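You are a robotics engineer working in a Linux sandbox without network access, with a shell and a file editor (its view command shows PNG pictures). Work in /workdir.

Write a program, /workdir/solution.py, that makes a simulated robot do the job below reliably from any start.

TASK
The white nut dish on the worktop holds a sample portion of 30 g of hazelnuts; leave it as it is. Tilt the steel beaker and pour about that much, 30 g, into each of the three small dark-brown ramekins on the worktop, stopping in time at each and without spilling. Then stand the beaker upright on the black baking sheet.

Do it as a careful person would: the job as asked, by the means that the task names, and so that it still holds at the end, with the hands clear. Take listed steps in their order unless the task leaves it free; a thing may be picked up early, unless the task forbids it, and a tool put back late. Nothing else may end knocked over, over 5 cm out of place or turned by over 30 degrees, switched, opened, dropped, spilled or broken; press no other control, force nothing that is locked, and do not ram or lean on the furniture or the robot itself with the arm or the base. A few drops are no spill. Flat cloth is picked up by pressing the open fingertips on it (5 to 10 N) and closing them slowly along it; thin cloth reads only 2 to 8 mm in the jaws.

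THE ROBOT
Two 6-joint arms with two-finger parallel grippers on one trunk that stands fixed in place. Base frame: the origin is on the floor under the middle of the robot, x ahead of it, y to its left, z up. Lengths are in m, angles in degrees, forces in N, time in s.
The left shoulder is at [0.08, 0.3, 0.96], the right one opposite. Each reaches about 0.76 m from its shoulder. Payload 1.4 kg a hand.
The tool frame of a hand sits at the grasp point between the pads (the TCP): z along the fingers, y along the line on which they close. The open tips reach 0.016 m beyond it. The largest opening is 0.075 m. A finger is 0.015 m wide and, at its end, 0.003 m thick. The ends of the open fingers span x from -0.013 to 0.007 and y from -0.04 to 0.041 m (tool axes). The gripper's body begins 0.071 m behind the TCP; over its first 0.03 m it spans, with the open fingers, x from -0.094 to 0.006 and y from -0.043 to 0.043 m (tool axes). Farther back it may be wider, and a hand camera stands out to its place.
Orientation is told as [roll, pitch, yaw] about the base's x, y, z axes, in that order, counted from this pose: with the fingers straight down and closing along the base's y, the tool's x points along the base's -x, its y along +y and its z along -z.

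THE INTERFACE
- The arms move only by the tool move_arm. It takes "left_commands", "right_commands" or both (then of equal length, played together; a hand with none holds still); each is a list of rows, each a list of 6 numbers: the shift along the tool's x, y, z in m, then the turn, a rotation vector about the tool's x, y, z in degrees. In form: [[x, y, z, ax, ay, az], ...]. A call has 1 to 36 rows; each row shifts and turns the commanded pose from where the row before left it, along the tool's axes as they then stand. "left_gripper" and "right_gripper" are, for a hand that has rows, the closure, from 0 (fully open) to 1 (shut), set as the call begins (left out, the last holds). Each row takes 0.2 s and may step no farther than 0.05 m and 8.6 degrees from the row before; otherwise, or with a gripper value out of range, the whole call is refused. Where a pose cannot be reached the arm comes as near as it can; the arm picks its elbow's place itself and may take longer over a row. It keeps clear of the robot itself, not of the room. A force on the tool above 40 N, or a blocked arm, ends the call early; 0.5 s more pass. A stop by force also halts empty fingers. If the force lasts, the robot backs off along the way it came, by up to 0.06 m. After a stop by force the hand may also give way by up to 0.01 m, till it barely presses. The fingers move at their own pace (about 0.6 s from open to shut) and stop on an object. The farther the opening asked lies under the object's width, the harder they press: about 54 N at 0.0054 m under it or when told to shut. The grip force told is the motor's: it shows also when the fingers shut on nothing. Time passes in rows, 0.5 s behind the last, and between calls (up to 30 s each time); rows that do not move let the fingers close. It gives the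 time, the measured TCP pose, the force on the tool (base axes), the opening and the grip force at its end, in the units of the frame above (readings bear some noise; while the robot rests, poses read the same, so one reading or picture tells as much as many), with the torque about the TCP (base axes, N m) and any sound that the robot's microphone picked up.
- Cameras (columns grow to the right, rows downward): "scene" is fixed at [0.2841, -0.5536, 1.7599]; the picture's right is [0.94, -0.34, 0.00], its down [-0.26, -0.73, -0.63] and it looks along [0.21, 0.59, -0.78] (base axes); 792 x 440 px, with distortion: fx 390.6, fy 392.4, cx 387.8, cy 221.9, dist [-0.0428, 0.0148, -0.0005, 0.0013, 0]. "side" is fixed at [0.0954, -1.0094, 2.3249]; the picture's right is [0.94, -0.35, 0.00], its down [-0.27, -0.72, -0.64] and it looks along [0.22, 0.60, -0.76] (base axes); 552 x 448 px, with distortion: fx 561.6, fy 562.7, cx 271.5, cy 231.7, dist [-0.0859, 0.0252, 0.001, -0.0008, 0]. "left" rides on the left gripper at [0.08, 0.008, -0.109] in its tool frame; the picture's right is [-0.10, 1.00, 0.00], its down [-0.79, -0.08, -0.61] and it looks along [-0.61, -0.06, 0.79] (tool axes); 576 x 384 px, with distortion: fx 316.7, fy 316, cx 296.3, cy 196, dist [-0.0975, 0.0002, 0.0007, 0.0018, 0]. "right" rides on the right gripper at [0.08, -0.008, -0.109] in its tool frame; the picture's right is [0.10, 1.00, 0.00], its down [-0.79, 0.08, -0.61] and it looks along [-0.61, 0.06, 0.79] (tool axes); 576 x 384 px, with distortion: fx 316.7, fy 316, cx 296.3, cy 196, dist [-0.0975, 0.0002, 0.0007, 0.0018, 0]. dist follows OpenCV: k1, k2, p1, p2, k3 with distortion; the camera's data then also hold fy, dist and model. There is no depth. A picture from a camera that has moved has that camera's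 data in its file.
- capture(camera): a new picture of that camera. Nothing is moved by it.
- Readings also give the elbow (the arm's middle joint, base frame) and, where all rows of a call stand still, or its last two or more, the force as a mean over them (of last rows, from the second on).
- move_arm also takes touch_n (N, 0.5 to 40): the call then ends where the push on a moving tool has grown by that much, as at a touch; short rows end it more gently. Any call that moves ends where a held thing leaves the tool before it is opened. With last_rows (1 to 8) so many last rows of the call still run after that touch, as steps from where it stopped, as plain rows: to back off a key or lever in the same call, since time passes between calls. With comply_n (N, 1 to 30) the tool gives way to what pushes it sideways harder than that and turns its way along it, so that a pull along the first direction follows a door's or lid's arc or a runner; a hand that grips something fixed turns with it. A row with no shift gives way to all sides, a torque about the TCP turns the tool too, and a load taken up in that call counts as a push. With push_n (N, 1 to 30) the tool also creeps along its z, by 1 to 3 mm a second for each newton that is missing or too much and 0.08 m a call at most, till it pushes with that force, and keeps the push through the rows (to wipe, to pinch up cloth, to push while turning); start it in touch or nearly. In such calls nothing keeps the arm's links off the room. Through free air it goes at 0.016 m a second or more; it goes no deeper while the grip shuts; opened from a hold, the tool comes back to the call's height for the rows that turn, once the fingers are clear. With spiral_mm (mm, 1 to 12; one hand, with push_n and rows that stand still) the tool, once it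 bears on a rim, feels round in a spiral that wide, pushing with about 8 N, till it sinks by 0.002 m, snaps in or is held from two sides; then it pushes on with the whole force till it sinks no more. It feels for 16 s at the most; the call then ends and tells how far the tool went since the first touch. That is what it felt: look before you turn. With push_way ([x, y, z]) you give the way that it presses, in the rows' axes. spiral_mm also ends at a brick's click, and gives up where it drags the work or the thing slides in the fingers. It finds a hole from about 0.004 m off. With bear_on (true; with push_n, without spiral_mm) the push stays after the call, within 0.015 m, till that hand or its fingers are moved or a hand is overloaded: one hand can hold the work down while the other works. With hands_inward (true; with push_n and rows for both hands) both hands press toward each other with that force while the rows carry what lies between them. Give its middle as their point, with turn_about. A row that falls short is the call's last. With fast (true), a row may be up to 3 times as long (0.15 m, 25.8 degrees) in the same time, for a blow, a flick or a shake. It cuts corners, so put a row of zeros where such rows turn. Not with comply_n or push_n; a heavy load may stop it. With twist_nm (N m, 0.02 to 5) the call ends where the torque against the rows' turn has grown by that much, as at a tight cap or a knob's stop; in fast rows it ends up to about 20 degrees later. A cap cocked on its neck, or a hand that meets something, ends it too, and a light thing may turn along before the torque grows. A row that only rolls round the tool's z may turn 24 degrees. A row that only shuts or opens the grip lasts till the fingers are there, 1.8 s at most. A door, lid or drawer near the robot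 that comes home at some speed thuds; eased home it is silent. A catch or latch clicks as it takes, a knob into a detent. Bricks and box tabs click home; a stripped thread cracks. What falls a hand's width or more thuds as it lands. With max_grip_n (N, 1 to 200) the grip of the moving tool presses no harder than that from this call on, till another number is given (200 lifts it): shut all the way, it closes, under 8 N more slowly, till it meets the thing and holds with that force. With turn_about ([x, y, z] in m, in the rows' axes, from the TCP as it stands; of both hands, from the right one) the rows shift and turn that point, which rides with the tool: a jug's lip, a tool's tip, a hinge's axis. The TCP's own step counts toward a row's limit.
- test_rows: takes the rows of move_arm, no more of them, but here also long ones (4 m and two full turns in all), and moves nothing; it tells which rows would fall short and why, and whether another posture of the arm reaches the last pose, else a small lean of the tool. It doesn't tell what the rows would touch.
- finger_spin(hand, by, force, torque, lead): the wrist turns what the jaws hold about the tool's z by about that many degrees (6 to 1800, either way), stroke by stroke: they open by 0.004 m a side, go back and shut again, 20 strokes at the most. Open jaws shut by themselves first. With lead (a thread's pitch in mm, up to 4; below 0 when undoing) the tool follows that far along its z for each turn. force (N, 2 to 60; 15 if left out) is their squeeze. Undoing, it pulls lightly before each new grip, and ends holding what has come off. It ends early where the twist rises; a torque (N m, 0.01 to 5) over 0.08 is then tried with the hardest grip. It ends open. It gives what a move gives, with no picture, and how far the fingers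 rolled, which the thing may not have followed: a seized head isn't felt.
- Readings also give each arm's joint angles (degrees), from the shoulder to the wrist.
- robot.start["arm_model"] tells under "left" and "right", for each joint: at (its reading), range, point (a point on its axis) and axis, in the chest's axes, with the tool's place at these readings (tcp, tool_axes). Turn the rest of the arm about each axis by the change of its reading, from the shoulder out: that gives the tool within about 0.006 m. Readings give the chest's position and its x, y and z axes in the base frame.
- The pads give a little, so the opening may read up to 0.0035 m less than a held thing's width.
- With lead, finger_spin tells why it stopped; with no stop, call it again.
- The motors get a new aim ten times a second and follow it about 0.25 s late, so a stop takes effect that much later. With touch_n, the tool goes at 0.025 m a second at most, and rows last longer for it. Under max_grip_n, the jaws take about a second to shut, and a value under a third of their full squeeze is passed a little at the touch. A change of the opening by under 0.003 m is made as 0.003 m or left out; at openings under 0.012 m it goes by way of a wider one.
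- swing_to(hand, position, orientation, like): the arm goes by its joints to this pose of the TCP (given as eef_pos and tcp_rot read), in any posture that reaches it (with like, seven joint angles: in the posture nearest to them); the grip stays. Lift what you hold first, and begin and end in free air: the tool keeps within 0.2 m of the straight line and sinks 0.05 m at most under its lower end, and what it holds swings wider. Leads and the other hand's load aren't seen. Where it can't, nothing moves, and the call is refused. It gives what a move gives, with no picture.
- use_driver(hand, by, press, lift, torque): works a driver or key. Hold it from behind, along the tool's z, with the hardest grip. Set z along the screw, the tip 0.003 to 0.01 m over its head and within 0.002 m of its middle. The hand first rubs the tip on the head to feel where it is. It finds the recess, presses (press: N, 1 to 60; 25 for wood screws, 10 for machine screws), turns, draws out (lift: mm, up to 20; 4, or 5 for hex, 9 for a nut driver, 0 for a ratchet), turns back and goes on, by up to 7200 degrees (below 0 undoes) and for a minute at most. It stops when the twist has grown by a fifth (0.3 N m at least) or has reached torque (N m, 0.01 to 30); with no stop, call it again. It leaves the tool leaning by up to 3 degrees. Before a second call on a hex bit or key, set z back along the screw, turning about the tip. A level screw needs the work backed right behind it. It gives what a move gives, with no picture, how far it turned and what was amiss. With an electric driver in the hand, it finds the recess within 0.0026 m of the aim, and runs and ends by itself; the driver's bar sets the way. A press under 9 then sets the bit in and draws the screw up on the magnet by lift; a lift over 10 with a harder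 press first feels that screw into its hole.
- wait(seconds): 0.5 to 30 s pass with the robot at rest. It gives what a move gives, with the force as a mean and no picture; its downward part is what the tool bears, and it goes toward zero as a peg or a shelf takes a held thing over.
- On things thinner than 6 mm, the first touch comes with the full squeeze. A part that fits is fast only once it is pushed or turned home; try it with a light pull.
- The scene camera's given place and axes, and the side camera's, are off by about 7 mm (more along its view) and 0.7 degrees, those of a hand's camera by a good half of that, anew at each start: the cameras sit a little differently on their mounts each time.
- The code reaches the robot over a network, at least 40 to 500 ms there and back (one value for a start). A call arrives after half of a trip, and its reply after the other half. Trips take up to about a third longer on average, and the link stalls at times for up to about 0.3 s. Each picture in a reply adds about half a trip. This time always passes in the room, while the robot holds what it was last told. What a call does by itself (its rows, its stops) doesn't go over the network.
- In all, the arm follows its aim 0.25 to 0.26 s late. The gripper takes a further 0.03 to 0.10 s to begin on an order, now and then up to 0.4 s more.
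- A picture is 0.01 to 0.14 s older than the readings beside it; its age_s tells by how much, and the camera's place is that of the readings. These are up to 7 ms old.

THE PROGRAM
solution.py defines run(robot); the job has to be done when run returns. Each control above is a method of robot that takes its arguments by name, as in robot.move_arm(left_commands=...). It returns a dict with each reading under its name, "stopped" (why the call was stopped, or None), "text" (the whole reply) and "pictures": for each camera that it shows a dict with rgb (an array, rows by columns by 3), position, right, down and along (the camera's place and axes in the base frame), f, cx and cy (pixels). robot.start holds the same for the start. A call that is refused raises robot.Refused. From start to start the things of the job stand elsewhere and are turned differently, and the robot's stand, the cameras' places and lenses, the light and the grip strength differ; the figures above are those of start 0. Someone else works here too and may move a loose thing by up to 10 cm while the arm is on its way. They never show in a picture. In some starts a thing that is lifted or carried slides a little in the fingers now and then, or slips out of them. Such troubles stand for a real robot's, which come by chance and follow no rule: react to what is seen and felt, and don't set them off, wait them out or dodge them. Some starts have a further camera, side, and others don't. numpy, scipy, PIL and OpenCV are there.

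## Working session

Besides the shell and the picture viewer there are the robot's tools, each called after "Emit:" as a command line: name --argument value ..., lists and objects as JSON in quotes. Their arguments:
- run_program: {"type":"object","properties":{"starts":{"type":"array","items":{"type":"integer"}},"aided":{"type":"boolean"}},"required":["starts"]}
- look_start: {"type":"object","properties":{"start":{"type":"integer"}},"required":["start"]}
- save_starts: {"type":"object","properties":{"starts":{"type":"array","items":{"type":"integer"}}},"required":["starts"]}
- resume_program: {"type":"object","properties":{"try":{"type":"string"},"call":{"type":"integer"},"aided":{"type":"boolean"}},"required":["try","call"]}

Start 0 reads:
clock: 0.0
left_eef_pos: [0.3061, 0.3009, 0.8853]
left_tcp_rot: [0.5, -0.1, -0.4]
left_contact_force: [-0.9, -0.1, -0.1]
left_moment: [0.0, -0.01, -0.04]
left_opening: 0.0749
left_grip_force: 0.1
left_joint angles: [0.1, 7.9, 0.0, 118.3, 53.7, 90.5, -0.3]
left_elbow: [0.116, 0.2999, 1.222]
right_eef_pos: [0.3059, -0.2999, 0.8843]
right_tcp_rot: [0.4, -0.1, 0.0]
right_contact_force: [-0.4, -0.1, 0.2]
right_moment: [-0.02, 0.0, -0.01]
right_opening: 0.0749
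right_grip_force: 0.0
right_joint angles: [-0.2, 7.9, 0.0, 118.4, 53.6, 89.6, -0.2]
right_elbow: [0.116, -0.3002, 1.2209]
chest position: [-0.0001, -0.0, 0.96]
chest axes: [[1.0, 0.0, 0.0], [0.0, 1.0, 0.0], [0.0, 0.0, 1.0]]
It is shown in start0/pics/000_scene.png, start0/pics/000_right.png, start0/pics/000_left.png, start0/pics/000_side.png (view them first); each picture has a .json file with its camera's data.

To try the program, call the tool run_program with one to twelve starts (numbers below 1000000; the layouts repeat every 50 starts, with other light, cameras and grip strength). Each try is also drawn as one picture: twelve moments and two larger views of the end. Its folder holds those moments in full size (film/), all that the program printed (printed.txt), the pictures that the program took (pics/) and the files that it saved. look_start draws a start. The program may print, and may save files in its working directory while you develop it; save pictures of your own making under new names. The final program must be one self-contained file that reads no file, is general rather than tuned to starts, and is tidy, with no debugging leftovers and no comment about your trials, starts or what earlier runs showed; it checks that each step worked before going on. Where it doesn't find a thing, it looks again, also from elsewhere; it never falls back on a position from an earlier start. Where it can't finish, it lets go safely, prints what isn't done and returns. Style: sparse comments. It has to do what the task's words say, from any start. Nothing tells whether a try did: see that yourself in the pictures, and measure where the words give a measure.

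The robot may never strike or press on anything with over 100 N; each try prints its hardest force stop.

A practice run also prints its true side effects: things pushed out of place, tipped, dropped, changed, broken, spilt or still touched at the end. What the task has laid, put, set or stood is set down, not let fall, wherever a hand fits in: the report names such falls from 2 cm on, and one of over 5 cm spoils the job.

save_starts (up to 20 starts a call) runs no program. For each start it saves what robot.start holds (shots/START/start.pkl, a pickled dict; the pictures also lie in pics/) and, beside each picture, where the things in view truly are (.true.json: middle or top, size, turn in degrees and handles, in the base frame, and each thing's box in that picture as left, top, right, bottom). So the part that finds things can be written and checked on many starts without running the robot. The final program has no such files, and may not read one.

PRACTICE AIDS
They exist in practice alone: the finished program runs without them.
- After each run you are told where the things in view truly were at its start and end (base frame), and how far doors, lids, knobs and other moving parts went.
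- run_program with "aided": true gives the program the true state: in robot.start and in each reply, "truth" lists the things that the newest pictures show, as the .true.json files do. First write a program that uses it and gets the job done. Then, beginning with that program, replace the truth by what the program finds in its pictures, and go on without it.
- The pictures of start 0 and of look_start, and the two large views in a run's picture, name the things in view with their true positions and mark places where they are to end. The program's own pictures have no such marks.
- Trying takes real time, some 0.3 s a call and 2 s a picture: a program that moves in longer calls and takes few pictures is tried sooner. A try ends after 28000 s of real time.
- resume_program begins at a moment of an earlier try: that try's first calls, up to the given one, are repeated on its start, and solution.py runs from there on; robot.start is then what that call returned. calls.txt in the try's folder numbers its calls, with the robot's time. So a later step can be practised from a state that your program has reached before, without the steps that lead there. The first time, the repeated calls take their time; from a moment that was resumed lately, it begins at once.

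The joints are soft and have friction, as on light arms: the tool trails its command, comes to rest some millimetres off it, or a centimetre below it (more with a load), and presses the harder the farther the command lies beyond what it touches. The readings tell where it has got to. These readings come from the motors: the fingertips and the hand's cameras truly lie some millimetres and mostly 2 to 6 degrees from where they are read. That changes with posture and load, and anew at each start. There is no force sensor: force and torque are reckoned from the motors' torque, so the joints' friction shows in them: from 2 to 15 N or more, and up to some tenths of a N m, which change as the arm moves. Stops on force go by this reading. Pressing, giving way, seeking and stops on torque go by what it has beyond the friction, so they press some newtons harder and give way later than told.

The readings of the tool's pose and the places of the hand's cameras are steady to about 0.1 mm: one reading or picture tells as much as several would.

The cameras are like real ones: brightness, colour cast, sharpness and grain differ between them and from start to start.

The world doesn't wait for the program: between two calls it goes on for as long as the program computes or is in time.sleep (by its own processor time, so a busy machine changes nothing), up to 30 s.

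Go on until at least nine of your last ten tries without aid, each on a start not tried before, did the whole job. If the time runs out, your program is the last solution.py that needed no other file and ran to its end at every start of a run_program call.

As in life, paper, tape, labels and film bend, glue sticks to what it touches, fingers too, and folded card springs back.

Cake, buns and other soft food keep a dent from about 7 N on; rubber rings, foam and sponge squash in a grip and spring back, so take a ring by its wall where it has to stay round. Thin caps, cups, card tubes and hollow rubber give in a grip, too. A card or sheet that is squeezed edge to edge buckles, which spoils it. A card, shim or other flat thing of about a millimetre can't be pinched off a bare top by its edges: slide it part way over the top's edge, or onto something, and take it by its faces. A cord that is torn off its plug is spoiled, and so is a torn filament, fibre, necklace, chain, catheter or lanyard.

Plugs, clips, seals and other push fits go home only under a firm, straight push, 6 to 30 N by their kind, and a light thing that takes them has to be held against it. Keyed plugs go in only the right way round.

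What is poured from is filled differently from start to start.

```bash
cd /workdir; ls -laR . | head -50; cat start0/pics/*.json; nproc; free -g; python3 -V
```

```text
.:
total 16
drwxr-xr-x  4 agent agent 4096 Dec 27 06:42 .
drwxr-xr-x 22 root  root  4096 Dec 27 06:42 ..
drwxr-xr-x  2 agent agent 4096 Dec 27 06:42 pics
drwxr-xr-x  3 agent agent 4096 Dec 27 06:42 start0

./pics:
total 8
drwxr-xr-x 2 agent agent 4096 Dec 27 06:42 .
drwxr-xr-x 4 agent agent 4096 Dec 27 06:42 ..

./start0:
total 12
drwxr-xr-x 3 agent agent 4096 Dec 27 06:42 .
drwxr-xr-x 4 agent agent 4096 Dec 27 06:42 ..
drwxr-xr-x 2 agent agent 4096 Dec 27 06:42 pics

./start0/pics:
total 1532
drwxr-xr-x 2 agent agent   4096 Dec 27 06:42 .
drwxr-xr-x 3 agent agent   4096 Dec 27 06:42 ..
-rw-r--r-- 1 agent agent    276 Jan  1  1970 000_left.json
-rw-r--r-- 1 agent agent 292155 Jan  1  1970 000_left.png
-rw-r--r-- 1 agent agent    276 Jan  1  1970 000_right.json
-rw-r--r-- 1 agent agent 236235 Jan  1  1970 000_right.png
-rw-r--r-- 1 agent agent    278 Jan  1  1970 000_scene.json
-rw-r--r-- 1 agent agent 575595 Jan  1  1970 000_scene.png
-rw-r--r-- 1 agent agent    276 Jan  1  1970 000_side.json
-rw-r--r-- 1 agent agent 432075 Jan  1  1970 000_side.png
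{"position": [0.2258, 0.309, 0.9939], "right": [0.1066, 0.9943, 0.0078], "down": [0.7845, -0.0889, 0.6137], "along": [0.6109, -0.0592, -0.7894], "f": 316.7, "cx": 296.3, "cy": 196.0, "fy": 316.0, "dist": [-0.0975, 0.0002, 0.0007, 0.0018, 0], "model": "radial", "age_s": 0.025}{"position": [0.2265, -0.3096, 0.9943], "right": [-0.0962, 0.9954, 0.006], "down": [0.7855, 0.0723, 0.6146], "along": [0.6113, 0.0639, -0.7889], "f": 316.7, "cx": 296.3, "cy": 196.0, "fy": 316.0, "dist": [-0.0975, 0.0002, 0.0007, 0.0018, 0], "model": "radial", "age_s": 0.046}{"position": [0.2841, -0.5536, 1.7599], "right": [0.9408, -0.3389, 0.0], "down": [-0.2632, -0.7306, -0.6301], "along": [0.2136, 0.5928, -0.7766], "f": 390.6, "cx": 387.8, "cy": 221.9, "fy": 392.4, "dist": [-0.0428, 0.0148, -0.0005, 0.0013, 0], "model": "radial", "age_s": 0.068}{"position": [0.0954, -1.0094, 2.3249], "right": [0.9376, -0.3476, 0.0], "down": [-0.2659, -0.7172, -0.6442], "along": [0.2239, 0.604, -0.7649], "f": 561.6, "cx": 271.5, "cy": 231.7, "fy": 562.7, "dist": [-0.0859, 0.0252, 0.001, -0.0008, 0], "model": "radial", "age_s": 0.113}2
               total        used        free      shared  buff/cache   available
Mem:               3           0           3           0           0           3
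Swap:              0           0           0
Python 3.13.15
```

View /workdir/start0/pics/000_scene.png

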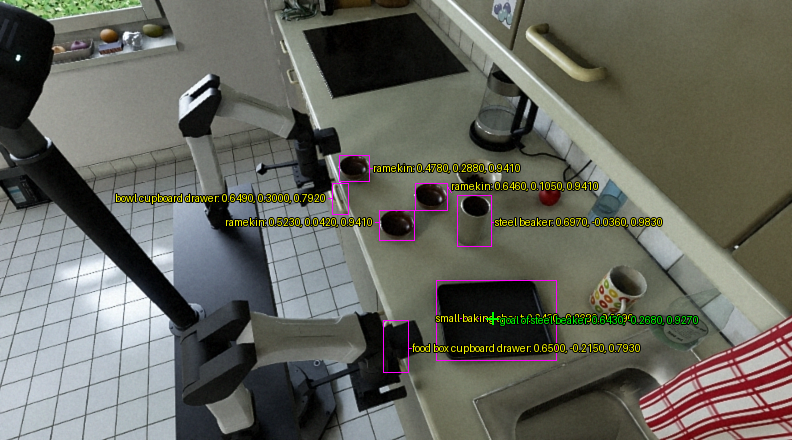

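View /workdir/start0/pics/000_right.png

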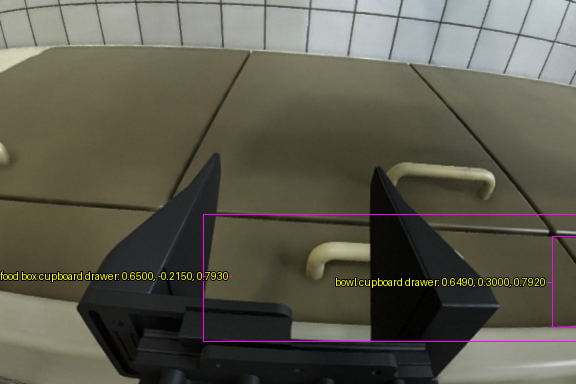

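View /workdir/start0/pics/000_left.png

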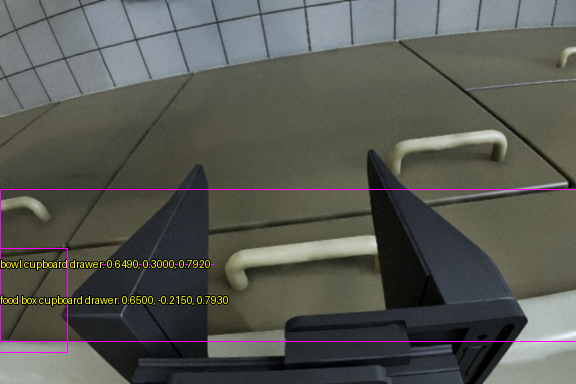

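View /workdir/start0/pics/000_side.png

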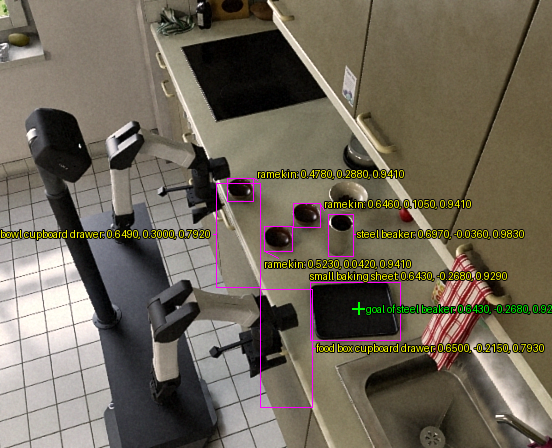

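Emit:
save_starts --starts '[0,1,2,3,4,5,6,7,8,9,10,11,12,13,14,15,16,17,18,19]'

```text
shots/0: start.pkl, pics/000_scene.true.json, pics/000_right.true.json, pics/000_left.true.json, pics/000_side.true.json
shots/1: start.pkl, pics/000_scene.true.json, pics/000_right.true.json, pics/000_left.true.json, pics/000_side.true.json
shots/2: start.pkl, pics/000_scene.true.json, pics/000_right.true.json, pics/000_left.true.json, pics/000_side.true.json
shots/3: start.pkl, pics/000_scene.true.json, pics/000_right.true.json, pics/000_left.true.json, pics/000_side.true.json
shots/4: start.pkl, pics/000_scene.true.json, pics/000_right.true.json, pics/000_left.true.json, pics/000_side.true.json
shots/5: start.pkl, pics/000_scene.true.json, pics/000_right.true.json, pics/000_left.true.json, pics/000_side.true.json
shots/6: start.pkl, pics/000_scene.true.json, pics/000_right.true.json, pics/000_left.true.json, pics/000_side.true.json
shots/7: start.pkl, pics/000_scene.true.json, pics/000_right.true.json, pics/000_left.true.json, pics/000_side.true.json
start 8: the simulator could not run this start; take another
shots/9: start.pkl, pics/000_scene.true.json, pics/000_right.true.json, pics/000_left.true.json, pics/000_side.true.json
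shots/10: start.pkl, pics/000_scene.true.json, pics/000_right.true.json, pics/000_left.true.json, pics/000_side.true.json
start 11: the simulator could not run this start; take another
shots/12: start.pkl, pics/000_scene.true.json, pics/000_right.true.json, pics/000_left.true.json, pics/000_side.true.json
shots/13: start.pkl, pics/000_scene.true.json, pics/000_right.true.json, pics/000_left.true.json, pics/000_side.true.json
shots/14: start.pkl, pics/000_scene.true.json, pics/000_right.true.json, pics/000_left.true.json, pics/000_side.true.json
shots/15: start.pkl, pics/000_scene.true.json, pics/000_right.true.json, pics/000_left.true.json, pics/000_side.true.json
shots/16: start.pkl, pics/000_scene.true.json, pics/000_right.true.json, pics/000_left.true.json, pics/000_side.true.json
shots/17: start.pkl, pics/000_scene.true.json, pics/000_right.true.json, pics/000_left.true.json, pics/000_side.true.json
shots/18: start.pkl, pics/000_scene.true.json, pics/000_right.true.json, pics/000_left.true.json, pics/000_side.true.json
shots/19: start.pkl, pics/000_scene.true.json, pics/000_right.true.json, pics/000_left.true.json, pics/000_side.true.json
```

```bash
cd /workdir; ls shots/0 shots/0/pics; cat shots/0/pics/000_scene.true.json; echo; python3 -c "
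import pickle
s=pickle.load(open('shots/0/start.pkl','rb'))
for k,v in s.items():
    if k=='pictures':
        for c,p in v.items(): print(c,{a:(b if a!='rgb' else b.shape) for a,b in p.items()})
    else: print(k,':',v)
"
```

```text
shots/0:
pics
start.pkl

shots/0/pics:
000_left.json
000_left.png
000_left.true.json
000_right.json
000_right.png
000_right.true.json
000_scene.json
000_scene.png
000_scene.true.json
000_side.json
000_side.png
000_side.true.json
{"time_s": 0.0, "things": [{"name": "steel beaker", "centre": [0.697, -0.036, 0.983], "size": [0.072, 0.072, 0.125], "yaw": 83.0, "tilt": 0, "foot_top_z": [0.92, 1.045], "box": [457, 195, 491, 246]}, {"name": "ramekin", "centre": [0.523, 0.042, 0.941], "size": [0.09, 0.086, 0.041], "yaw": 62.0, "tilt": 0, "foot_top_z": [0.92, 0.961], "box": [379, 210, 414, 240]}, {"name": "ramekin", "centre": [0.478, 0.288, 0.941], "size": [0.09, 0.086, 0.041], "yaw": -143.0, "tilt": 0, "foot_top_z": [0.92, 0.961], "box": [339, 155, 369, 181]}, {"name": "ramekin", "centre": [0.646, 0.105, 0.941], "size": [0.09, 0.086, 0.041], "yaw": 174.0, "tilt": 0, "foot_top_z": [0.92, 0.961], "box": [415, 183, 447, 210]}, {"name": "small baking sheet", "centre": [0.643, -0.268, 0.929], "size": [0.24, 0.18, 0.018], "yaw": 164.0, "tilt": 0, "foot_top_z": [0.92, 0.938], "box": [436, 280, 556, 360]}, {"name": "bowl cupboard drawer", "centre": [0.649, 0.3, 0.792], "handles": [[0.418, 0.3, 0.822]], "moves": "slides", "axis": [-1.0, 0.0, 0.0], "now": 0.0, "shut_open": [0.0, 0.41], "box": [332, 183, 348, 214]}, {"name": "food box cupboard drawer", "centre": [0.65, -0.215, 0.793], "handles": [[0.418, -0.215, 0.82]], "moves": "slides", "axis": [-1.0, 0.0, 0.0], "now": 0.0, "shut_open": [0.0, 0.41], "box": [383, 320, 408, 372]}]}
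stopped : None
text : clock: 0.0
left_eef_pos: [0.3061, 0.3009, 0.8853]
left_tcp_rot: [0.5, -0.1, -0.4]
left_contact_force: [-0.9, -0.1, -0.1]
left_moment: [0.0, -0.01, -0.04]
left_opening: 0.0749
left_grip_force: 0.1
left_joint angles: [0.1, 7.9, 0.0, 118.3, 53.7, 90.5, -0.3]
left_elbow: [0.116, 0.2999, 1.222]
right_eef_pos: [0.3059, -0.2999, 0.8843]
right_tcp_rot: [0.4, -0.1, 0.0]
right_contact_force: [-0.4, -0.1, 0.2]
right_moment: [-0.02, 0.0, -0.01]
right_opening: 0.0749
right_grip_force: 0.0
right_joint angles: [-0.2, 7.9, 0.0, 118.4, 53.6, 89.6, -0.2]
right_elbow: [0.116, -0.3002, 1.2209]
chest position: [-0.0001, -0.0, 0.96]
chest axes: [[1.0, 0.0, 0.0], [0.0, 1.0, 0.0], [0.0, 0.0, 1.0]]
clock : 0.0
left_eef_pos : [0.3061, 0.3009, 0.8853]
left_tcp_rot : [0.5, -0.1, -0.4]
left_contact_force : [-0.9, -0.1, -0.1]
left_moment : [0.0, -0.01, -0.04]
left_opening : 0.0749
left_grip_force : 0.1
left_joint angles : [0.1, 7.9, 0.0, 118.3, 53.7, 90.5, -0.3]
left_elbow : [0.116, 0.2999, 1.222]
right_eef_pos : [0.3059, -0.2999, 0.8843]
right_tcp_rot : [0.4, -0.1, 0.0]
right_contact_force : [-0.4, -0.1, 0.2]
right_moment : [-0.02, 0.0, -0.01]
right_opening : 0.0749
right_grip_force : 0.0
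right_joint angles : [-0.2, 7.9, 0.0, 118.4, 53.6, 89.6, -0.2]
right_elbow : [0.116, -0.3002, 1.2209]
chest position : [-0.0001, -0.0, 0.96]
chest axes : [[1.0, 0.0, 0.0], [0.0, 1.0, 0.0], [0.0, 0.0, 1.0]]
scene {'position': array([ 0.2841, -0.5536,  1.7599]), 'right': array([ 0.9408, -0.3389,  0.    ]), 'down': array([-0.2632, -0.7306, -0.6301]), 'along': array([ 0.2136,  0.5928, -0.7766]), 'f': 390.6, 'cx': 387.8, 'cy': 221.9, 'fy': 392.4, 'dist': array([-0.0428,  0.0148, -0.0005,  0.0013,  0.    ]), 'model': 'radial', 'age_s': 0.068, 'rgb': (440, 792, 3)}
right {'position': array([ 0.2265, -0.3096,  0.9943]), 'right': array([-0.0962,  0.9954,  0.006 ]), 'down': array([0.7855, 0.0723, 0.6146]), 'along': array([ 0.6113,  0.0639, -0.7889]), 'f': 316.7, 'cx': 296.3, 'cy': 196.0, 'fy': 316.0, 'dist': array([-0.0975,  0.0002,  0.0007,  0.0018,  0.    ]), 'model': 'radial', 'age_s': 0.046, 'rgb': (384, 576, 3)}
left {'position': array([0.2258, 0.309 , 0.9939]), 'right': array([0.1066, 0.9943, 0.0078]), 'down': array([ 0.7845, -0.0889,  0.6137]), 'along': array([ 0.6109, -0.0592, -0.7894]), 'f': 316.7, 'cx': 296.3, 'cy': 196.0, 'fy': 316.0, 'dist': array([-0.0975,  0.0002,  0.0007,  0.0018,  0.    ]), 'model': 'radial', 'age_s': 0.025, 'rgb': (384, 576, 3)}
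side {'position': array([ 0.0954, -1.0094,  2.3249]), 'right': array([ 0.9376, -0.3476,  0.    ]), 'down': array([-0.2659, -0.7172, -0.6442]), 'along': array([ 0.2239,  0.604 , -0.7649]), 'f': 561.6, 'cx': 271.5, 'cy': 231.7, 'fy': 562.7, 'dist': array([-0.0859,  0.0252,  0.001 , -0.0008,  0.    ]), 'model': 'radial', 'age_s': 0.113, 'rgb': (448, 552, 3)}
arm_model : {'left': {'at': [0.12, 7.86, 0.0, 118.26, 53.74, 90.46, -0.31], 'range': [[-148.0, 173.0], [-88.0, 118.0], [0.0, 0.0], [2.0, 175.0], [-88.0, 88.0], [2.0, 178.0], [-118.0, 118.0]], 'point': [[0.06, 0.3, -0.0409], [0.08, 0.2999, 0.0], [0.08, 0.2999, 0.0], [0.1161, 0.2999, 0.2615], [0.3494, 0.2994, 0.1656], [0.3891, 0.2993, 0.0917], [0.3497, 0.2997, 0.0563]], 'axis': [[0.0, 0.0, -1.0], [0.0021, 1.0, 0.0], [0.0, 0.0, 0.0], [0.0021, 1.0, 0.0], [0.0021, 1.0, 0.0], [1.0, -0.0021, 0.0025], [-0.0025, -0.0081, 1.0]], 'slides': [False, False, False, False, False, False, False], 'tcp': [0.306, 0.3011, -0.0748], 'tool_axes': [[-1.0, 0.0075, -0.0024], [0.0074, 0.9999, 0.0081], [0.0025, 0.0081, -1.0]]}, 'right': {'at': [-0.19, 7.92, 0.0, 118.36, 53.61, 89.6, -0.22], 'range': [[-148.0, 173.0], [-88.0, 118.0], [0.0, 0.0], [2.0, 175.0], [-88.0, 88.0], [2.0, 178.0], [-118.0, 118.0]], 'point': [[0.06, -0.3, -0.0409], [0.08, -0.3, 0.0], [0.08, -0.3, 0.0], [0.1164, -0.3002, 0.2615], [0.3494, -0.301, 0.1649], [0.389, -0.3011, 0.0909], [0.3496, -0.3007, 0.0556]], 'axis': [[0.0, 0.0, 1.0], [0.0034, 1.0, 0.0], [0.0, 0.0, 0.0], [0.0034, 1.0, 0.0], [0.0034, 1.0, 0.0], [-1.0, 0.0034, -0.0019], [0.0019, 0.007, -1.0]], 'slides': [False, False, False, False, False, False, False], 'tcp': [0.3059, -0.2998, -0.0755], 'tool_axes': [[-1.0, -0.0004, -0.0019], [-0.0004, 1.0, 0.007], [0.0019, 0.007, -1.0]]}}
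```

Emit:
save_starts --starts '[20,21,22,23,24,25,26,27,28,29,30,31,32,33,34,35,36,37,38,39]'

```text
shots/20: start.pkl, pics/000_scene.true.json, pics/000_right.true.json, pics/000_left.true.json, pics/000_side.true.json
shots/21: start.pkl, pics/000_scene.true.json, pics/000_right.true.json, pics/000_left.true.json, pics/000_side.true.json
shots/22: start.pkl, pics/000_scene.true.json, pics/000_right.true.json, pics/000_left.true.json, pics/000_side.true.json
shots/23: start.pkl, pics/000_scene.true.json, pics/000_right.true.json, pics/000_left.true.json, pics/000_side.true.json
shots/24: start.pkl, pics/000_scene.true.json, pics/000_right.true.json, pics/000_left.true.json, pics/000_side.true.json
shots/25: start.pkl, pics/000_scene.true.json, pics/000_right.true.json, pics/000_left.true.json, pics/000_side.true.json
shots/26: start.pkl, pics/000_scene.true.json, pics/000_right.true.json, pics/000_left.true.json, pics/000_side.true.json
shots/27: start.pkl, pics/000_scene.true.json, pics/000_right.true.json, pics/000_left.true.json, pics/000_side.true.json
shots/28: start.pkl, pics/000_scene.true.json, pics/000_right.true.json, pics/000_left.true.json, pics/000_side.true.json
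shots/29: start.pkl, pics/000_scene.true.json, pics/000_right.true.json, pics/000_left.true.json, pics/000_side.true.json
shots/30: start.pkl, pics/000_scene.true.json, pics/000_right.true.json, pics/000_left.true.json, pics/000_side.true.json
shots/31: start.pkl, pics/000_scene.true.json, pics/000_right.true.json, pics/000_left.true.json, pics/000_side.true.json
shots/32: start.pkl, pics/000_scene.true.json, pics/000_right.true.json, pics/000_left.true.json, pics/000_side.true.json
shots/33: start.pkl, pics/000_scene.true.json, pics/000_right.true.json, pics/000_left.true.json, pics/000_side.true.json
shots/34: start.pkl, pics/000_scene.true.json, pics/000_right.true.json, pics/000_left.true.json, pics/000_side.true.json
shots/35: start.pkl, pics/000_scene.true.json, pics/000_right.true.json, pics/000_left.true.json, pics/000_side.true.json
shots/36: start.pkl, pics/000_scene.true.json, pics/000_right.true.json, pics/000_left.true.json, pics/000_side.true.json
shots/37: start.pkl, pics/000_scene.true.json, pics/000_right.true.json, pics/000_left.true.json, pics/000_side.true.json
shots/38: start.pkl, pics/000_scene.true.json, pics/000_right.true.json, pics/000_left.true.json, pics/000_side.true.json
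shots/39: start.pkl, pics/000_scene.true.json, pics/000_right.true.json, pics/000_left.true.json, pics/000_side.true.json
```

```bash
cd /workdir; cat > ov.py <<'E'
import json,glob,pickle,numpy as np,cv2,os
ss=sorted(int(d) for d in os.listdir('shots'))
ims=[]
for s in ss:
    if not os.path.exists(f'shots/{s}/start.pkl'): continue
    st=pickle.load(open(f'shots/{s}/start.pkl','rb'))
    T={}
    for c in st['pictures']:
        for t in json.load(open(f'shots/{s}/pics/000_{c}.true.json'))['things']:
            T[(t['name'],tuple(t['centre']))]=t
    print(s,list(st['pictures']),'cam',st['pictures']['scene']['position'],st['pictures']['scene']['rgb'].shape,'chest',st['chest position'],st['left_eef_pos'],st['right_eef_pos'])
    for (n,c),t in T.items():
        if 'drawer' in n or 'door' in n: 
            print('      ',n,t.get('handles')); continue
        print('    ',n,c,t.get('size'),t.get('yaw'))
    im=st['pictures']['scene']['rgb'][:,:,::-1].copy()
    cv2.putText(im,str(s),(10,30),0,1,(0,255,255),2)
    ims.append(cv2.resize(im,(792,440)))
for k in range(0,len(ims),6):
    g=ims[k:k+6]
    while len(g)<6: g.append(np.zeros_like(ims[0]))
    cv2.imwrite(f'ov{k//6}.png',np.vstack([np.hstack(g[i:i+2]) for i in (0,2,4)]))
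E
python3 ov.py | grep -v drawer | cut -c1-170
```

```text
0 ['scene', 'right', 'left', 'side'] cam [ 0.2841 -0.5536  1.7599] (440, 792, 3) chest [-0.0001, -0.0, 0.96] [0.3061, 0.3009, 0.8853] [0.3059, -0.2999, 0.8843]
     steel beaker (0.697, -0.036, 0.983) [0.072, 0.072, 0.125] 83.0
     ramekin (0.523, 0.042, 0.941) [0.09, 0.086, 0.041] 62.0
     ramekin (0.478, 0.288, 0.941) [0.09, 0.086, 0.041] -143.0
     ramekin (0.646, 0.105, 0.941) [0.09, 0.086, 0.041] 174.0
     small baking sheet (0.643, -0.268, 0.929) [0.24, 0.18, 0.018] 164.0
1 ['scene', 'right', 'left', 'side'] cam [ 0.4055 -0.6102  1.8076] (440, 792, 3) chest [0.0001, 0.0001, 0.9601] [0.3029, 0.3005, 0.8901] [0.3069, -0.2995, 0.8844]
     steel beaker (0.709, -0.105, 0.983) [0.072, 0.072, 0.125] 147.0
     ramekin (0.484, 0.067, 0.941) [0.09, 0.086, 0.041] 107.0
     ramekin (0.643, 0.257, 0.941) [0.09, 0.086, 0.041] -47.0
     ramekin (0.674, 0.101, 0.941) [0.09, 0.086, 0.041] 160.0
     small baking sheet (0.611, -0.32, 0.93) [0.24, 0.18, 0.018] 88.0
2 ['scene', 'right', 'left', 'side'] cam [ 0.1838 -0.4897  1.7598] (440, 792, 3) chest [-0.0, -0.0002, 0.9599] [0.3979, 0.301, 0.885] [0.3059, -0.3002, 0.8842]
     steel beaker (0.716, -0.059, 0.983) [0.072, 0.072, 0.125] 11.0
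     ramekin (0.507, 0.154, 0.941) [0.09, 0.086, 0.041] 179.0
     ramekin (0.669, 0.316, 0.941) [0.09, 0.086, 0.041] -58.0
     ramekin (0.733, 0.193, 0.941) [0.09, 0.086, 0.041] 96.0
     small baking sheet (0.618, -0.251, 0.93) [0.24, 0.18, 0.018] 164.0
3 ['scene', 'right', 'left', 'side'] cam [ 0.337  -0.8232  1.6111] (440, 792, 3) chest [0.0, 0.0, 0.9601] [0.3063, 0.3001, 0.8848] [0.3061, -0.2981, 0.8844]
     steel beaker (0.581, -0.151, 0.983) [0.072, 0.072, 0.125] 46.0
     ramekin (0.47, -0.025, 0.941) [0.09, 0.086, 0.041] -176.0
     ramekin (0.523, 0.204, 0.941) [0.09, 0.086, 0.041] 3.0
     ramekin (0.617, 0.026, 0.941) [0.09, 0.086, 0.041] -174.0
     small baking sheet (0.563, -0.347, 0.93) [0.24, 0.18, 0.018] 94.0
4 ['scene', 'right', 'left', 'side'] cam [0.0742 0.3943 1.7697] (440, 792, 3) chest [-0.0, 0.0, 0.96] [0.3068, 0.3, 1.0333] [0.2361, -0.4594, 1.0337]
     steel beaker (0.675, -0.162, 0.983) [0.072, 0.072, 0.125] 36.0
     ramekin (0.427, -0.043, 0.941) [0.09, 0.086, 0.041] -33.0
     ramekin (0.476, 0.164, 0.941) [0.09, 0.086, 0.041] -169.0
     ramekin (0.619, 0.039, 0.941) [0.09, 0.086, 0.041] 24.0
     small baking sheet (0.463, -0.284, 0.929) [0.24, 0.18, 0.018] 110.0
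     front right hob knob (0.391, 0.66, 0.805) None None
5 ['scene', 'right', 'left', 'side'] cam [ 0.2222 -0.5694  1.7899] (440, 792, 3) chest [-0.0001, -0.0001, 0.9599] [0.3963, 0.301, 0.8864] [0.398, -0.3002, 0.8853]
     steel beaker (0.767, -0.083, 0.983) [0.072, 0.072, 0.125] 59.0
     ramekin (0.516, 0.029, 0.941) [0.09, 0.086, 0.041] -121.0
     ramekin (0.59, 0.241, 0.941) [0.09, 0.086, 0.041] 123.0
     ramekin (0.721, 0.112, 0.941) [0.09, 0.086, 0.041] 69.0
     small baking sheet (0.714, -0.336, 0.93) [0.24, 0.18, 0.018] 154.0
6 ['scene', 'right', 'left', 'side'] cam [-0.0112 -0.545   1.7212] (440, 792, 3) chest [-0.0, -0.0001, 0.9599] [0.3059, 0.3004, 1.033] [0.2367, -0.4625, 1.0348]
     steel beaker (0.609, -0.034, 0.983) [0.072, 0.072, 0.125] -12.0
     ramekin (0.464, 0.008, 0.941) [0.09, 0.086, 0.041] 52.0
     ramekin (0.427, 0.244, 0.941) [0.09, 0.086, 0.041] 16.0
     ramekin (0.631, 0.121, 0.941) [0.09, 0.086, 0.041] -6.0
     small baking sheet (0.466, -0.279, 0.929) [0.24, 0.18, 0.018] 0.0
     front right hob knob (0.391, 0.66, 0.805) None None
7 ['scene', 'right', 'left', 'side'] cam [0.2399 0.8638 1.9055] (440, 792, 3) chest [0.0, -0.0, 0.96] [0.3054, 0.3013, 0.8862] [0.3087, -0.2991, 0.8861]
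     steel beaker (0.638, -0.162, 0.983) [0.072, 0.072, 0.125] 59.0
     ramekin (0.461, -0.113, 0.941) [0.09, 0.086, 0.041] -96.0
     ramekin (0.469, 0.078, 0.941) [0.09, 0.086, 0.041] 161.0
     ramekin (0.622, 0.03, 0.941) [0.09, 0.086, 0.041] 116.0
     small baking sheet (0.612, -0.393, 0.93) [0.24, 0.18, 0.018] -153.0
     front right hob knob (0.391, 0.61, 0.805) None None
9 ['scene', 'right', 'left', 'side'] cam [0.2485 0.5205 1.7275] (440, 792, 3) chest [0.0001, -0.0001, 0.96] [0.3064, 0.3002, 0.8845] [0.3025, -0.2979, 0.8844]
     steel beaker (0.638, 0.026, 0.983) [0.072, 0.072, 0.125] -137.0
     ramekin (0.511, 0.049, 0.941) [0.09, 0.086, 0.041] -54.0
     ramekin (0.492, 0.228, 0.941) [0.09, 0.086, 0.041] 50.0
     ramekin (0.625, 0.181, 0.941) [0.09, 0.086, 0.041] 11.0
     small baking sheet (0.6, -0.206, 0.929) [0.24, 0.18, 0.018] -174.0
10 ['scene', 'right', 'left', 'side'] cam [ 0.4332 -0.8014  1.6095] (440, 792, 3) chest [0.0002, 0.0001, 0.9601] [0.3081, 0.3023, 1.034] [0.2368, -0.4635, 1.0347]
     steel beaker (0.578, -0.124, 0.983) [0.072, 0.072, 0.125] 78.0
     ramekin (0.436, 0.014, 0.941) [0.09, 0.086, 0.041] 96.0
     ramekin (0.446, 0.249, 0.941) [0.09, 0.086, 0.041] -140.0
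     ramekin (0.57, 0.05, 0.941) [0.09, 0.086, 0.041] 49.0
     small baking sheet (0.395, -0.311, 0.929) [0.24, 0.18, 0.018] 85.0
     front right hob knob (0.341, 0.66, 0.805) None None
12 ['scene', 'right', 'left', 'side'] cam [ 0.1352 -0.5691  1.7229] (440, 792, 3) chest [0.0, 0.0001, 0.9599] [0.3064, 0.3008, 0.8843] [0.3054, -0.3025, 0.8842]
     steel beaker (0.735, -0.11, 0.983) [0.072, 0.072, 0.125] -162.0
     ramekin (0.474, 0.011, 0.941) [0.09, 0.086, 0.041] 164.0
     ramekin (0.608, 0.223, 0.941) [0.09, 0.086, 0.041] 55.0
     ramekin (0.666, 0.073, 0.941) [0.09, 0.086, 0.041] 162.0
     small baking sheet (0.548, -0.295, 0.929) [0.24, 0.18, 0.018] -4.0
13 ['scene', 'right', 'left', 'side'] cam [ 0.5515 -0.8012  1.6883] (440, 792, 3) chest [-0.0001, -0.0002, 0.96] [0.3973, 0.2977, 0.8865] [0.399, -0.2983, 0.8873]
     steel beaker (0.8, -0.069, 0.983) [0.072, 0.072, 0.125] 2.0
     ramekin (0.529, 0.049, 0.941) [0.09, 0.086, 0.041] 140.0
     ramekin (0.556, 0.206, 0.941) [0.09, 0.086, 0.041] -84.0
     ramekin (0.707, 0.094, 0.941) [0.09, 0.086, 0.041] 0.0
     small baking sheet (0.682, -0.356, 0.93) [0.24, 0.18, 0.018] 78.0
14 ['scene', 'right', 'left', 'side'] cam [0.1249 0.5971 2.099 ] (440, 792, 3) chest [-0.0001, -0.0, 0.9598] [0.3068, 0.2984, 0.8856] [0.3072, -0.3001, 0.8848]
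     steel beaker (0.65, -0.1, 0.983) [0.072, 0.072, 0.125] 0.0
     ramekin (0.518, -0.042, 0.941) [0.09, 0.086, 0.041] 32.0
     ramekin (0.513, 0.174, 0.941) [0.09, 0.086, 0.041] -81.0
     ramekin (0.657, 0.015, 0.941) [0.09, 0.086, 0.041] 132.0
     small baking sheet (0.584, -0.299, 0.93) [0.24, 0.18, 0.018] -46.0
15 ['scene', 'right', 'left', 'side'] cam [0.4484 0.5537 1.7817] (440, 792, 3) chest [-0.0001, 0.0001, 0.9602] [0.3064, 0.3002, 0.8854] [0.3066, -0.3002, 0.8844]
     steel beaker (0.776, -0.024, 0.983) [0.072, 0.072, 0.125] -143.0
     ramekin (0.608, 0.068, 0.941) [0.09, 0.086, 0.041] 16.0
     ramekin (0.536, 0.295, 0.941) [0.09, 0.086, 0.041] 72.0
     ramekin (0.73, 0.188, 0.941) [0.09, 0.086, 0.041] 176.0
     small baking sheet (0.614, -0.254, 0.93) [0.24, 0.18, 0.018] 23.0
16 ['scene', 'right', 'left', 'side'] cam [ 0.1913 -0.6266  1.7712] (440, 792, 3) chest [0.0, 0.0001, 0.9601] [0.3087, 0.3007, 0.8854] [0.3068, -0.2999, 0.8845]
     steel beaker (0.58, -0.158, 0.983) [0.072, 0.072, 0.125] 18.0
     ramekin (0.524, -0.014, 0.941) [0.09, 0.086, 0.041] -108.0
     ramekin (0.486, 0.215, 0.941) [0.09, 0.086, 0.041] 172.0
     ramekin (0.663, 0.036, 0.941) [0.09, 0.086, 0.041] -89.0
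     small baking sheet (0.652, -0.342, 0.93) [0.24, 0.18, 0.018] 163.0
17 ['scene', 'right', 'left', 'side'] cam [ 0.1759 -1.3794  2.0934] (440, 792, 3) chest [-0.0001, -0.0001, 0.96] [0.3077, 0.3023, 1.0332] [0.2348, -0.4606, 1.0345]
     steel beaker (0.596, -0.069, 0.983) [0.072, 0.072, 0.125] -55.0
     ramekin (0.416, 0.054, 0.941) [0.09, 0.086, 0.041] -55.0
     ramekin (0.412, 0.269, 0.941) [0.09, 0.086, 0.041] 53.0
     ramekin (0.565, 0.139, 0.941) [0.09, 0.086, 0.041] 97.0
     small baking sheet (0.575, -0.3, 0.93) [0.24, 0.18, 0.018] 140.0
     nut dish (0.71, 0.13, 0.943) [0.13, 0.124, 0.046] 0.0
18 ['scene', 'right', 'left', 'side'] cam [ 0.4836 -0.9017  1.8961] (440, 792, 3) chest [-0.0001, 0.0, 0.9599] [0.3936, 0.2983, 0.8896] [0.3988, -0.3026, 0.8845]
     steel beaker (0.753, 0.019, 0.983) [0.072, 0.072, 0.125] 111.0
     ramekin (0.585, 0.121, 0.941) [0.09, 0.086, 0.041] -81.0
     ramekin (0.595, 0.264, 0.941) [0.09, 0.086, 0.041] 83.0
     ramekin (0.773, 0.181, 0.941) [0.09, 0.086, 0.041] 5.0
     small baking sheet (0.709, -0.198, 0.93) [0.24, 0.18, 0.018] 167.0
19 ['scene', 'right', 'left', 'side'] cam [ 0.2263 -0.6229  1.7088] (440, 792, 3) chest [0.0, 0.0, 0.96] [0.3962, 0.3007, 0.8862] [0.3988, -0.3001, 0.8853]
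     steel beaker (0.713, -0.112, 0.983) [0.072, 0.072, 0.125] 78.0
     ramekin (0.522, 0.018, 0.941) [0.09, 0.086, 0.041] -132.0
     ramekin (0.624, 0.244, 0.941) [0.09, 0.086, 0.041] 18.0
     ramekin (0.659, 0.105, 0.941) [0.09, 0.086, 0.041] 175.0
     small baking sheet (0.651, -0.32, 0.929) [0.24, 0.18, 0.018] 7.0
20 ['scene', 'right', 'left', 'side'] cam [ 0.4041 -0.6933  1.7306] (440, 792, 3) chest [-0.0, -0.0, 0.96] [0.3049, 0.2994, 1.0329] [0.2382, -0.4616, 1.0343]
     steel beaker (0.639, -0.066, 0.983) [0.072, 0.072, 0.125] -23.0
     ramekin (0.458, 0.011, 0.941) [0.09, 0.086, 0.041] -83.0
     ramekin (0.39, 0.175, 0.941) [0.09, 0.086, 0.041] 6.0
     ramekin (0.555, 0.148, 0.941) [0.09, 0.086, 0.041] -114.0
     small baking sheet (0.481, -0.25, 0.929) [0.24, 0.18, 0.018] 6.0
     nut dish (0.71, 0.13, 0.943) [0.13, 0.124, 0.046] 0.0
21 ['scene', 'right', 'left', 'side'] cam [0.343  0.4292 1.8604] (440, 792, 3) chest [0.0001, 0.0, 0.96] [0.3061, 0.3017, 0.8852] [0.3065, -0.3026, 0.8847]
     steel beaker (0.758, -0.144, 0.983) [0.072, 0.072, 0.125] 140.0
     ramekin (0.626, -0.015, 0.941) [0.09, 0.086, 0.041] -178.0
     ramekin (0.613, 0.236, 0.941) [0.09, 0.086, 0.041] -99.0
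     ramekin (0.658, 0.12, 0.941) [0.09, 0.086, 0.041] -96.0
     small baking sheet (0.532, -0.347, 0.929) [0.24, 0.18, 0.018] -6.0
22 ['scene', 'right', 'left', 'side'] cam [0.1731 0.7044 2.0247] (440, 792, 3) chest [-0.0002, -0.0, 0.9599] [0.3062, 0.3002, 0.8851] [0.3062, -0.298, 0.8844]
     steel beaker (0.681, -0.069, 0.983) [0.072, 0.072, 0.125] -28.0
     ramekin (0.485, 0.091, 0.941) [0.09, 0.086, 0.041] 23.0
     ramekin (0.503, 0.297, 0.941) [0.09, 0.086, 0.041] 80.0
     ramekin (0.621, 0.154, 0.941) [0.09, 0.086, 0.041] -120.0
     small baking sheet (0.614, -0.307, 0.929) [0.24, 0.18, 0.018] -177.0
23 ['scene', 'right', 'left', 'side'] cam [ 0.2521 -0.7802  1.6834] (440, 792, 3) chest [0.0002, 0.0, 0.9601] [0.3069, 0.3012, 0.8848] [0.3058, -0.3022, 0.8843]
     steel beaker (0.685, -0.098, 0.983) [0.072, 0.072, 0.125] 93.0
     ramekin (0.447, -0.019, 0.941) [0.09, 0.086, 0.041] -8.0
     ramekin (0.468, 0.21, 0.941) [0.09, 0.086, 0.041] -137.0
     ramekin (0.631, 0.036, 0.941) [0.09, 0.086, 0.041] 90.0
     small baking sheet (0.541, -0.352, 0.93) [0.24, 0.18, 0.018] 53.0
24 ['scene', 'right', 'left', 'side'] cam [ 0.145  -0.5411  1.8126] (440, 792, 3) chest [-0.0, -0.0, 0.9601] [0.3067, 0.3001, 1.0331] [0.2416, -0.4647, 1.0341]
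     steel beaker (0.707, -0.115, 0.983) [0.072, 0.072, 0.125] -73.0
     ramekin (0.503, -0.036, 0.941) [0.09, 0.086, 0.041] 69.0
     ramekin (0.568, 0.186, 0.941) [0.09, 0.086, 0.041] 72.0
     ramekin (0.62, 0.036, 0.941) [0.09, 0.086, 0.041] 91.0
     small baking sheet (0.498, -0.307, 0.929) [0.24, 0.18, 0.018] -178.0
     front right hob knob (0.391, 0.66, 0.805) None None
25 ['scene', 'right', 'left', 'side'] cam [ 0.262  -1.4061  2.0896] (440, 792, 3) chest [0.0001, -0.0, 0.9599] [0.3063, 0.3024, 0.8855] [0.3069, -0.2998, 0.8848]
     steel beaker (0.527, -0.146, 0.983) [0.072, 0.072, 0.125] -77.0
     ramekin (0.482, 0.0, 0.941) [0.09, 0.086, 0.041] -96.0
     ramekin (0.506, 0.239, 0.941) [0.09, 0.086, 0.041] 147.0
     ramekin (0.619, 0.093, 0.941) [0.09, 0.086, 0.041] -127.0
     small baking sheet (0.545, -0.358, 0.93) [0.24, 0.18, 0.018] 90.0
26 ['scene', 'right', 'left', 'side'] cam [-0.0467 -0.6648  2.0323] (440, 792, 3) chest [0.0001, -0.0001, 0.96] [0.2944, 0.3761, 0.8846] [0.307, -0.2999, 0.8843]
     steel beaker (0.625, 0.042, 0.983) [0.072, 0.072, 0.125] 164.0
     ramekin (0.495, 0.083, 0.941) [0.09, 0.086, 0.041] 91.0
     ramekin (0.438, 0.267, 0.941) [0.09, 0.086, 0.041] -144.0
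     ramekin (0.624, 0.22, 0.941) [0.09, 0.086, 0.041] 111.0
     small baking sheet (0.612, -0.269, 0.93) [0.24, 0.18, 0.018] -172.0
27 ['scene', 'right', 'left', 'side'] cam [0.134  0.4273 1.7669] (440, 792, 3) chest [0.0001, 0.0, 0.96] [0.3059, 0.2983, 1.0327] [0.237, -0.4628, 1.0344]
     steel beaker (0.584, -0.157, 0.983) [0.072, 0.072, 0.125] -6.0
     ramekin (0.434, -0.027, 0.941) [0.09, 0.086, 0.041] 128.0
     ramekin (0.434, 0.167, 0.941) [0.09, 0.086, 0.041] -110.0
     ramekin (0.556, 0.107, 0.941) [0.09, 0.086, 0.041] -91.0
     small baking sheet (0.514, -0.34, 0.929) [0.24, 0.18, 0.018] -2.0
     front right hob knob (0.341, 0.66, 0.805) None None
28 ['scene', 'right', 'left', 'side'] cam [ 0.503  -1.0058  1.9497] (440, 792, 3) chest [0.0, 0.0, 0.96] [0.305, 0.2994, 0.8849] [0.3067, -0.3017, 0.8846]
     steel beaker (0.598, -0.08, 0.983) [0.072, 0.072, 0.125] -40.0
     ramekin (0.473, -0.063, 0.941) [0.09, 0.086, 0.041] -123.0
     ramekin (0.516, 0.12, 0.941) [0.09, 0.086, 0.041] 103.0
     ramekin (0.634, 0.077, 0.941) [0.09, 0.086, 0.041] -98.0
     small baking sheet (0.56, -0.331, 0.93) [0.24, 0.18, 0.018] -104.0
29 ['scene', 'right', 'left', 'side'] cam [ 0.2027 -1.0824  1.8871] (440, 792, 3) chest [0.0001, 0.0001, 0.96] [0.3037, 0.3007, 0.887] [0.3086, -0.301, 0.8846]
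     steel beaker (0.613, -0.208, 0.983) [0.072, 0.072, 0.125] 23.0
     ramekin (0.567, -0.076, 0.941) [0.09, 0.086, 0.041] 12.0
     ramekin (0.56, 0.126, 0.941) [0.09, 0.086, 0.041] 90.0
     ramekin (0.688, 0.061, 0.941) [0.09, 0.086, 0.041] 92.0
     small baking sheet (0.59, -0.414, 0.929) [0.24, 0.18, 0.018] 2.0
     front right hob knob (0.441, 0.61, 0.805) None None
30 ['scene', 'right', 'left', 'side'] cam [0.2946 0.4517 1.8138] (440, 792, 3) chest [0.0002, 0.0001, 0.9601] [0.3051, 0.3003, 0.8851] [0.3065, -0.3, 0.8845]
     steel beaker (0.723, -0.094, 0.983) [0.072, 0.072, 0.125] -24.0
     ramekin (0.492, 0.006, 0.941) [0.09, 0.086, 0.041] -154.0
     ramekin (0.533, 0.161, 0.941) [0.09, 0.086, 0.041] -98.0
     ramekin (0.653, 0.09, 0.941) [0.09, 0.086, 0.041] -179.0
     small baking sheet (0.646, -0.305, 0.93) [0.24, 0.18, 0.018] -172.0
31 ['scene', 'right', 'left', 'side'] cam [ 0.1669 -0.4769  1.7611] (440, 792, 3) chest [-0.0001, -0.0002, 0.9599] [0.3963, 0.2998, 0.8847] [0.397, -0.3002, 0.8845]
     steel beaker (0.761, -0.003, 0.983) [0.072, 0.072, 0.125] 165.0
     ramekin (0.562, 0.078, 0.941) [0.09, 0.086, 0.041] 176.0
     ramekin (0.583, 0.246, 0.941) [0.09, 0.086, 0.041] 104.0
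     ramekin (0.709, 0.163, 0.941) [0.09, 0.086, 0.041] -75.0
     small baking sheet (0.664, -0.249, 0.929) [0.24, 0.18, 0.018] -52.0
32 ['scene', 'right', 'left', 'side'] cam [ 0.4748 -0.8396  1.5761] (440, 792, 3) chest [-0.0002, -0.0002, 0.9601] [0.306, 0.2988, 1.0333] [0.2365, -0.4634, 1.0344]
     steel beaker (0.649, -0.134, 0.983) [0.072, 0.072, 0.125] -63.0
     ramekin (0.496, 0.005, 0.941) [0.09, 0.086, 0.041] -98.0
     ramekin (0.489, 0.219, 0.941) [0.09, 0.086, 0.041] -81.0
     ramekin (0.622, 0.157, 0.941) [0.09, 0.086, 0.041] -166.0
     small baking sheet (0.462, -0.255, 0.929) [0.24, 0.18, 0.018] 3.0
33 ['scene', 'right', 'left', 'side'] cam [ 0.1219 -0.6661  1.7191] (440, 792, 3) chest [0.0, 0.0, 0.9601] [0.3063, 0.2988, 0.8848] [0.3054, -0.3018, 0.8843]
     steel beaker (0.708, -0.161, 0.983) [0.072, 0.072, 0.125] -134.0
     ramekin (0.492, -0.127, 0.941) [0.09, 0.086, 0.041] -144.0
     ramekin (0.498, 0.122, 0.941) [0.09, 0.086, 0.041] -66.0
     ramekin (0.667, -0.037, 0.941) [0.09, 0.086, 0.041] 10.0
     small baking sheet (0.567, -0.355, 0.929) [0.24, 0.18, 0.018] -159.0
     front right hob knob (0.441, 0.61, 0.805) None None
     back right hob knob (0.441, 0.685, 0.805) None None
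34 ['scene', 'right', 'left', 'side'] cam [0.0935 0.4053 1.7649] (440, 792, 3) chest [0.0, -0.0, 0.9601] [0.3058, 0.2992, 0.8851] [0.3065, -0.3007, 0.8849]
     steel beaker (0.74, -0.139, 0.983) [0.072, 0.072, 0.125] -125.0
     ramekin (0.474, -0.023, 0.941) [0.09, 0.086, 0.041] 69.0
     ramekin (0.481, 0.16, 0.941) [0.09, 0.086, 0.041] -162.0
     ramekin (0.626, 0.048, 0.941) [0.09, 0.086, 0.041] 34.0
     small baking sheet (0.644, -0.377, 0.93) [0.24, 0.18, 0.018] -2.0
35 ['scene', 'right', 'left', 'side'] cam [ 0.5463 -0.8707  1.564 ] (440, 792, 3) chest [-0.0001, -0.0001, 0.96] [0.3067, 0.3013, 0.8869] [0.3986, -0.3, 0.8857]
     steel beaker (0.72, -0.077, 0.983) [0.072, 0.072, 0.125] -23.0
     ramekin (0.51, -0.014, 0.941) [0.09, 0.086, 0.041] 87.0
     ramekin (0.519, 0.211, 0.941) [0.09, 0.086, 0.041] -54.0
     ramekin (0.679, 0.107, 0.941) [0.09, 0.086, 0.041] -156.0
     small baking sheet (0.624, -0.342, 0.929) [0.24, 0.18, 0.018] -11.0
36 ['scene', 'right', 'left', 'side'] cam [ 0.0414 -0.7244  2.0541] (440, 792, 3) chest [-0.0, -0.0001, 0.9602] [0.3053, 0.2978, 0.8872] [0.3064, -0.3006, 0.8844]
     steel beaker (0.725, -0.059, 0.983) [0.072, 0.072, 0.125] -136.0
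     ramekin (0.551, 0.067, 0.941) [0.09, 0.086, 0.041] -151.0
     ramekin (0.481, 0.27, 0.941) [0.09, 0.086, 0.041] 106.0
     ramekin (0.678, 0.152, 0.941) [0.09, 0.086, 0.041] -175.0
     small baking sheet (0.563, -0.31, 0.93) [0.24, 0.18, 0.018] -102.0
37 ['scene', 'right', 'left', 'side'] cam [ 0.4134 -0.6344  1.7396] (440, 792, 3) chest [-0.0002, 0.0001, 0.9599] [0.3062, 0.3021, 0.8852] [0.2991, -0.2444, 0.8842]
     steel beaker (0.69, 0.0, 0.983) [0.072, 0.072, 0.125] -105.0
     ramekin (0.481, 0.055, 0.941) [0.09, 0.086, 0.041] -122.0
     ramekin (0.447, 0.27, 0.941) [0.09, 0.086, 0.041] -90.0
     ramekin (0.608, 0.142, 0.941) [0.09, 0.086, 0.041] 0.0
     small baking sheet (0.536, -0.25, 0.93) [0.24, 0.18, 0.018] 35.0
38 ['scene', 'right', 'left', 'side'] cam [0.1    0.4757 1.7166] (440, 792, 3) chest [0.0002, -0.0, 0.9598] [0.303, 0.3006, 0.888] [0.3006, -0.2459, 0.8844]
     steel beaker (0.662, -0.103, 0.983) [0.072, 0.072, 0.125] 0.0
     ramekin (0.535, -0.03, 0.941) [0.09, 0.086, 0.041] -5.0
     ramekin (0.495, 0.224, 0.941) [0.09, 0.086, 0.041] -17.0
     ramekin (0.612, 0.091, 0.941) [0.09, 0.086, 0.041] 4.0
     small baking sheet (0.507, -0.354, 0.93) [0.24, 0.18, 0.018] 154.0
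39 ['scene', 'right', 'left', 'side'] cam [ 0.1152 -0.5794  1.7437] (440, 792, 3) chest [0.0001, -0.0, 0.96] [0.3046, 0.2986, 0.886] [0.3066, -0.3019, 0.8845]
     steel beaker (0.603, -0.026, 0.983) [0.072, 0.072, 0.125] -161.0
     ramekin (0.485, 0.084, 0.941) [0.09, 0.086, 0.041] -81.0
     ramekin (0.486, 0.262, 0.941) [0.09, 0.086, 0.041] -91.0
     ramekin (0.628, 0.165, 0.941) [0.09, 0.086, 0.041] 11.0
     small baking sheet (0.538, -0.318, 0.93) [0.24, 0.18, 0.018] 95.0
     front right hob knob (0.391, 0.71, 0.805) None None
```

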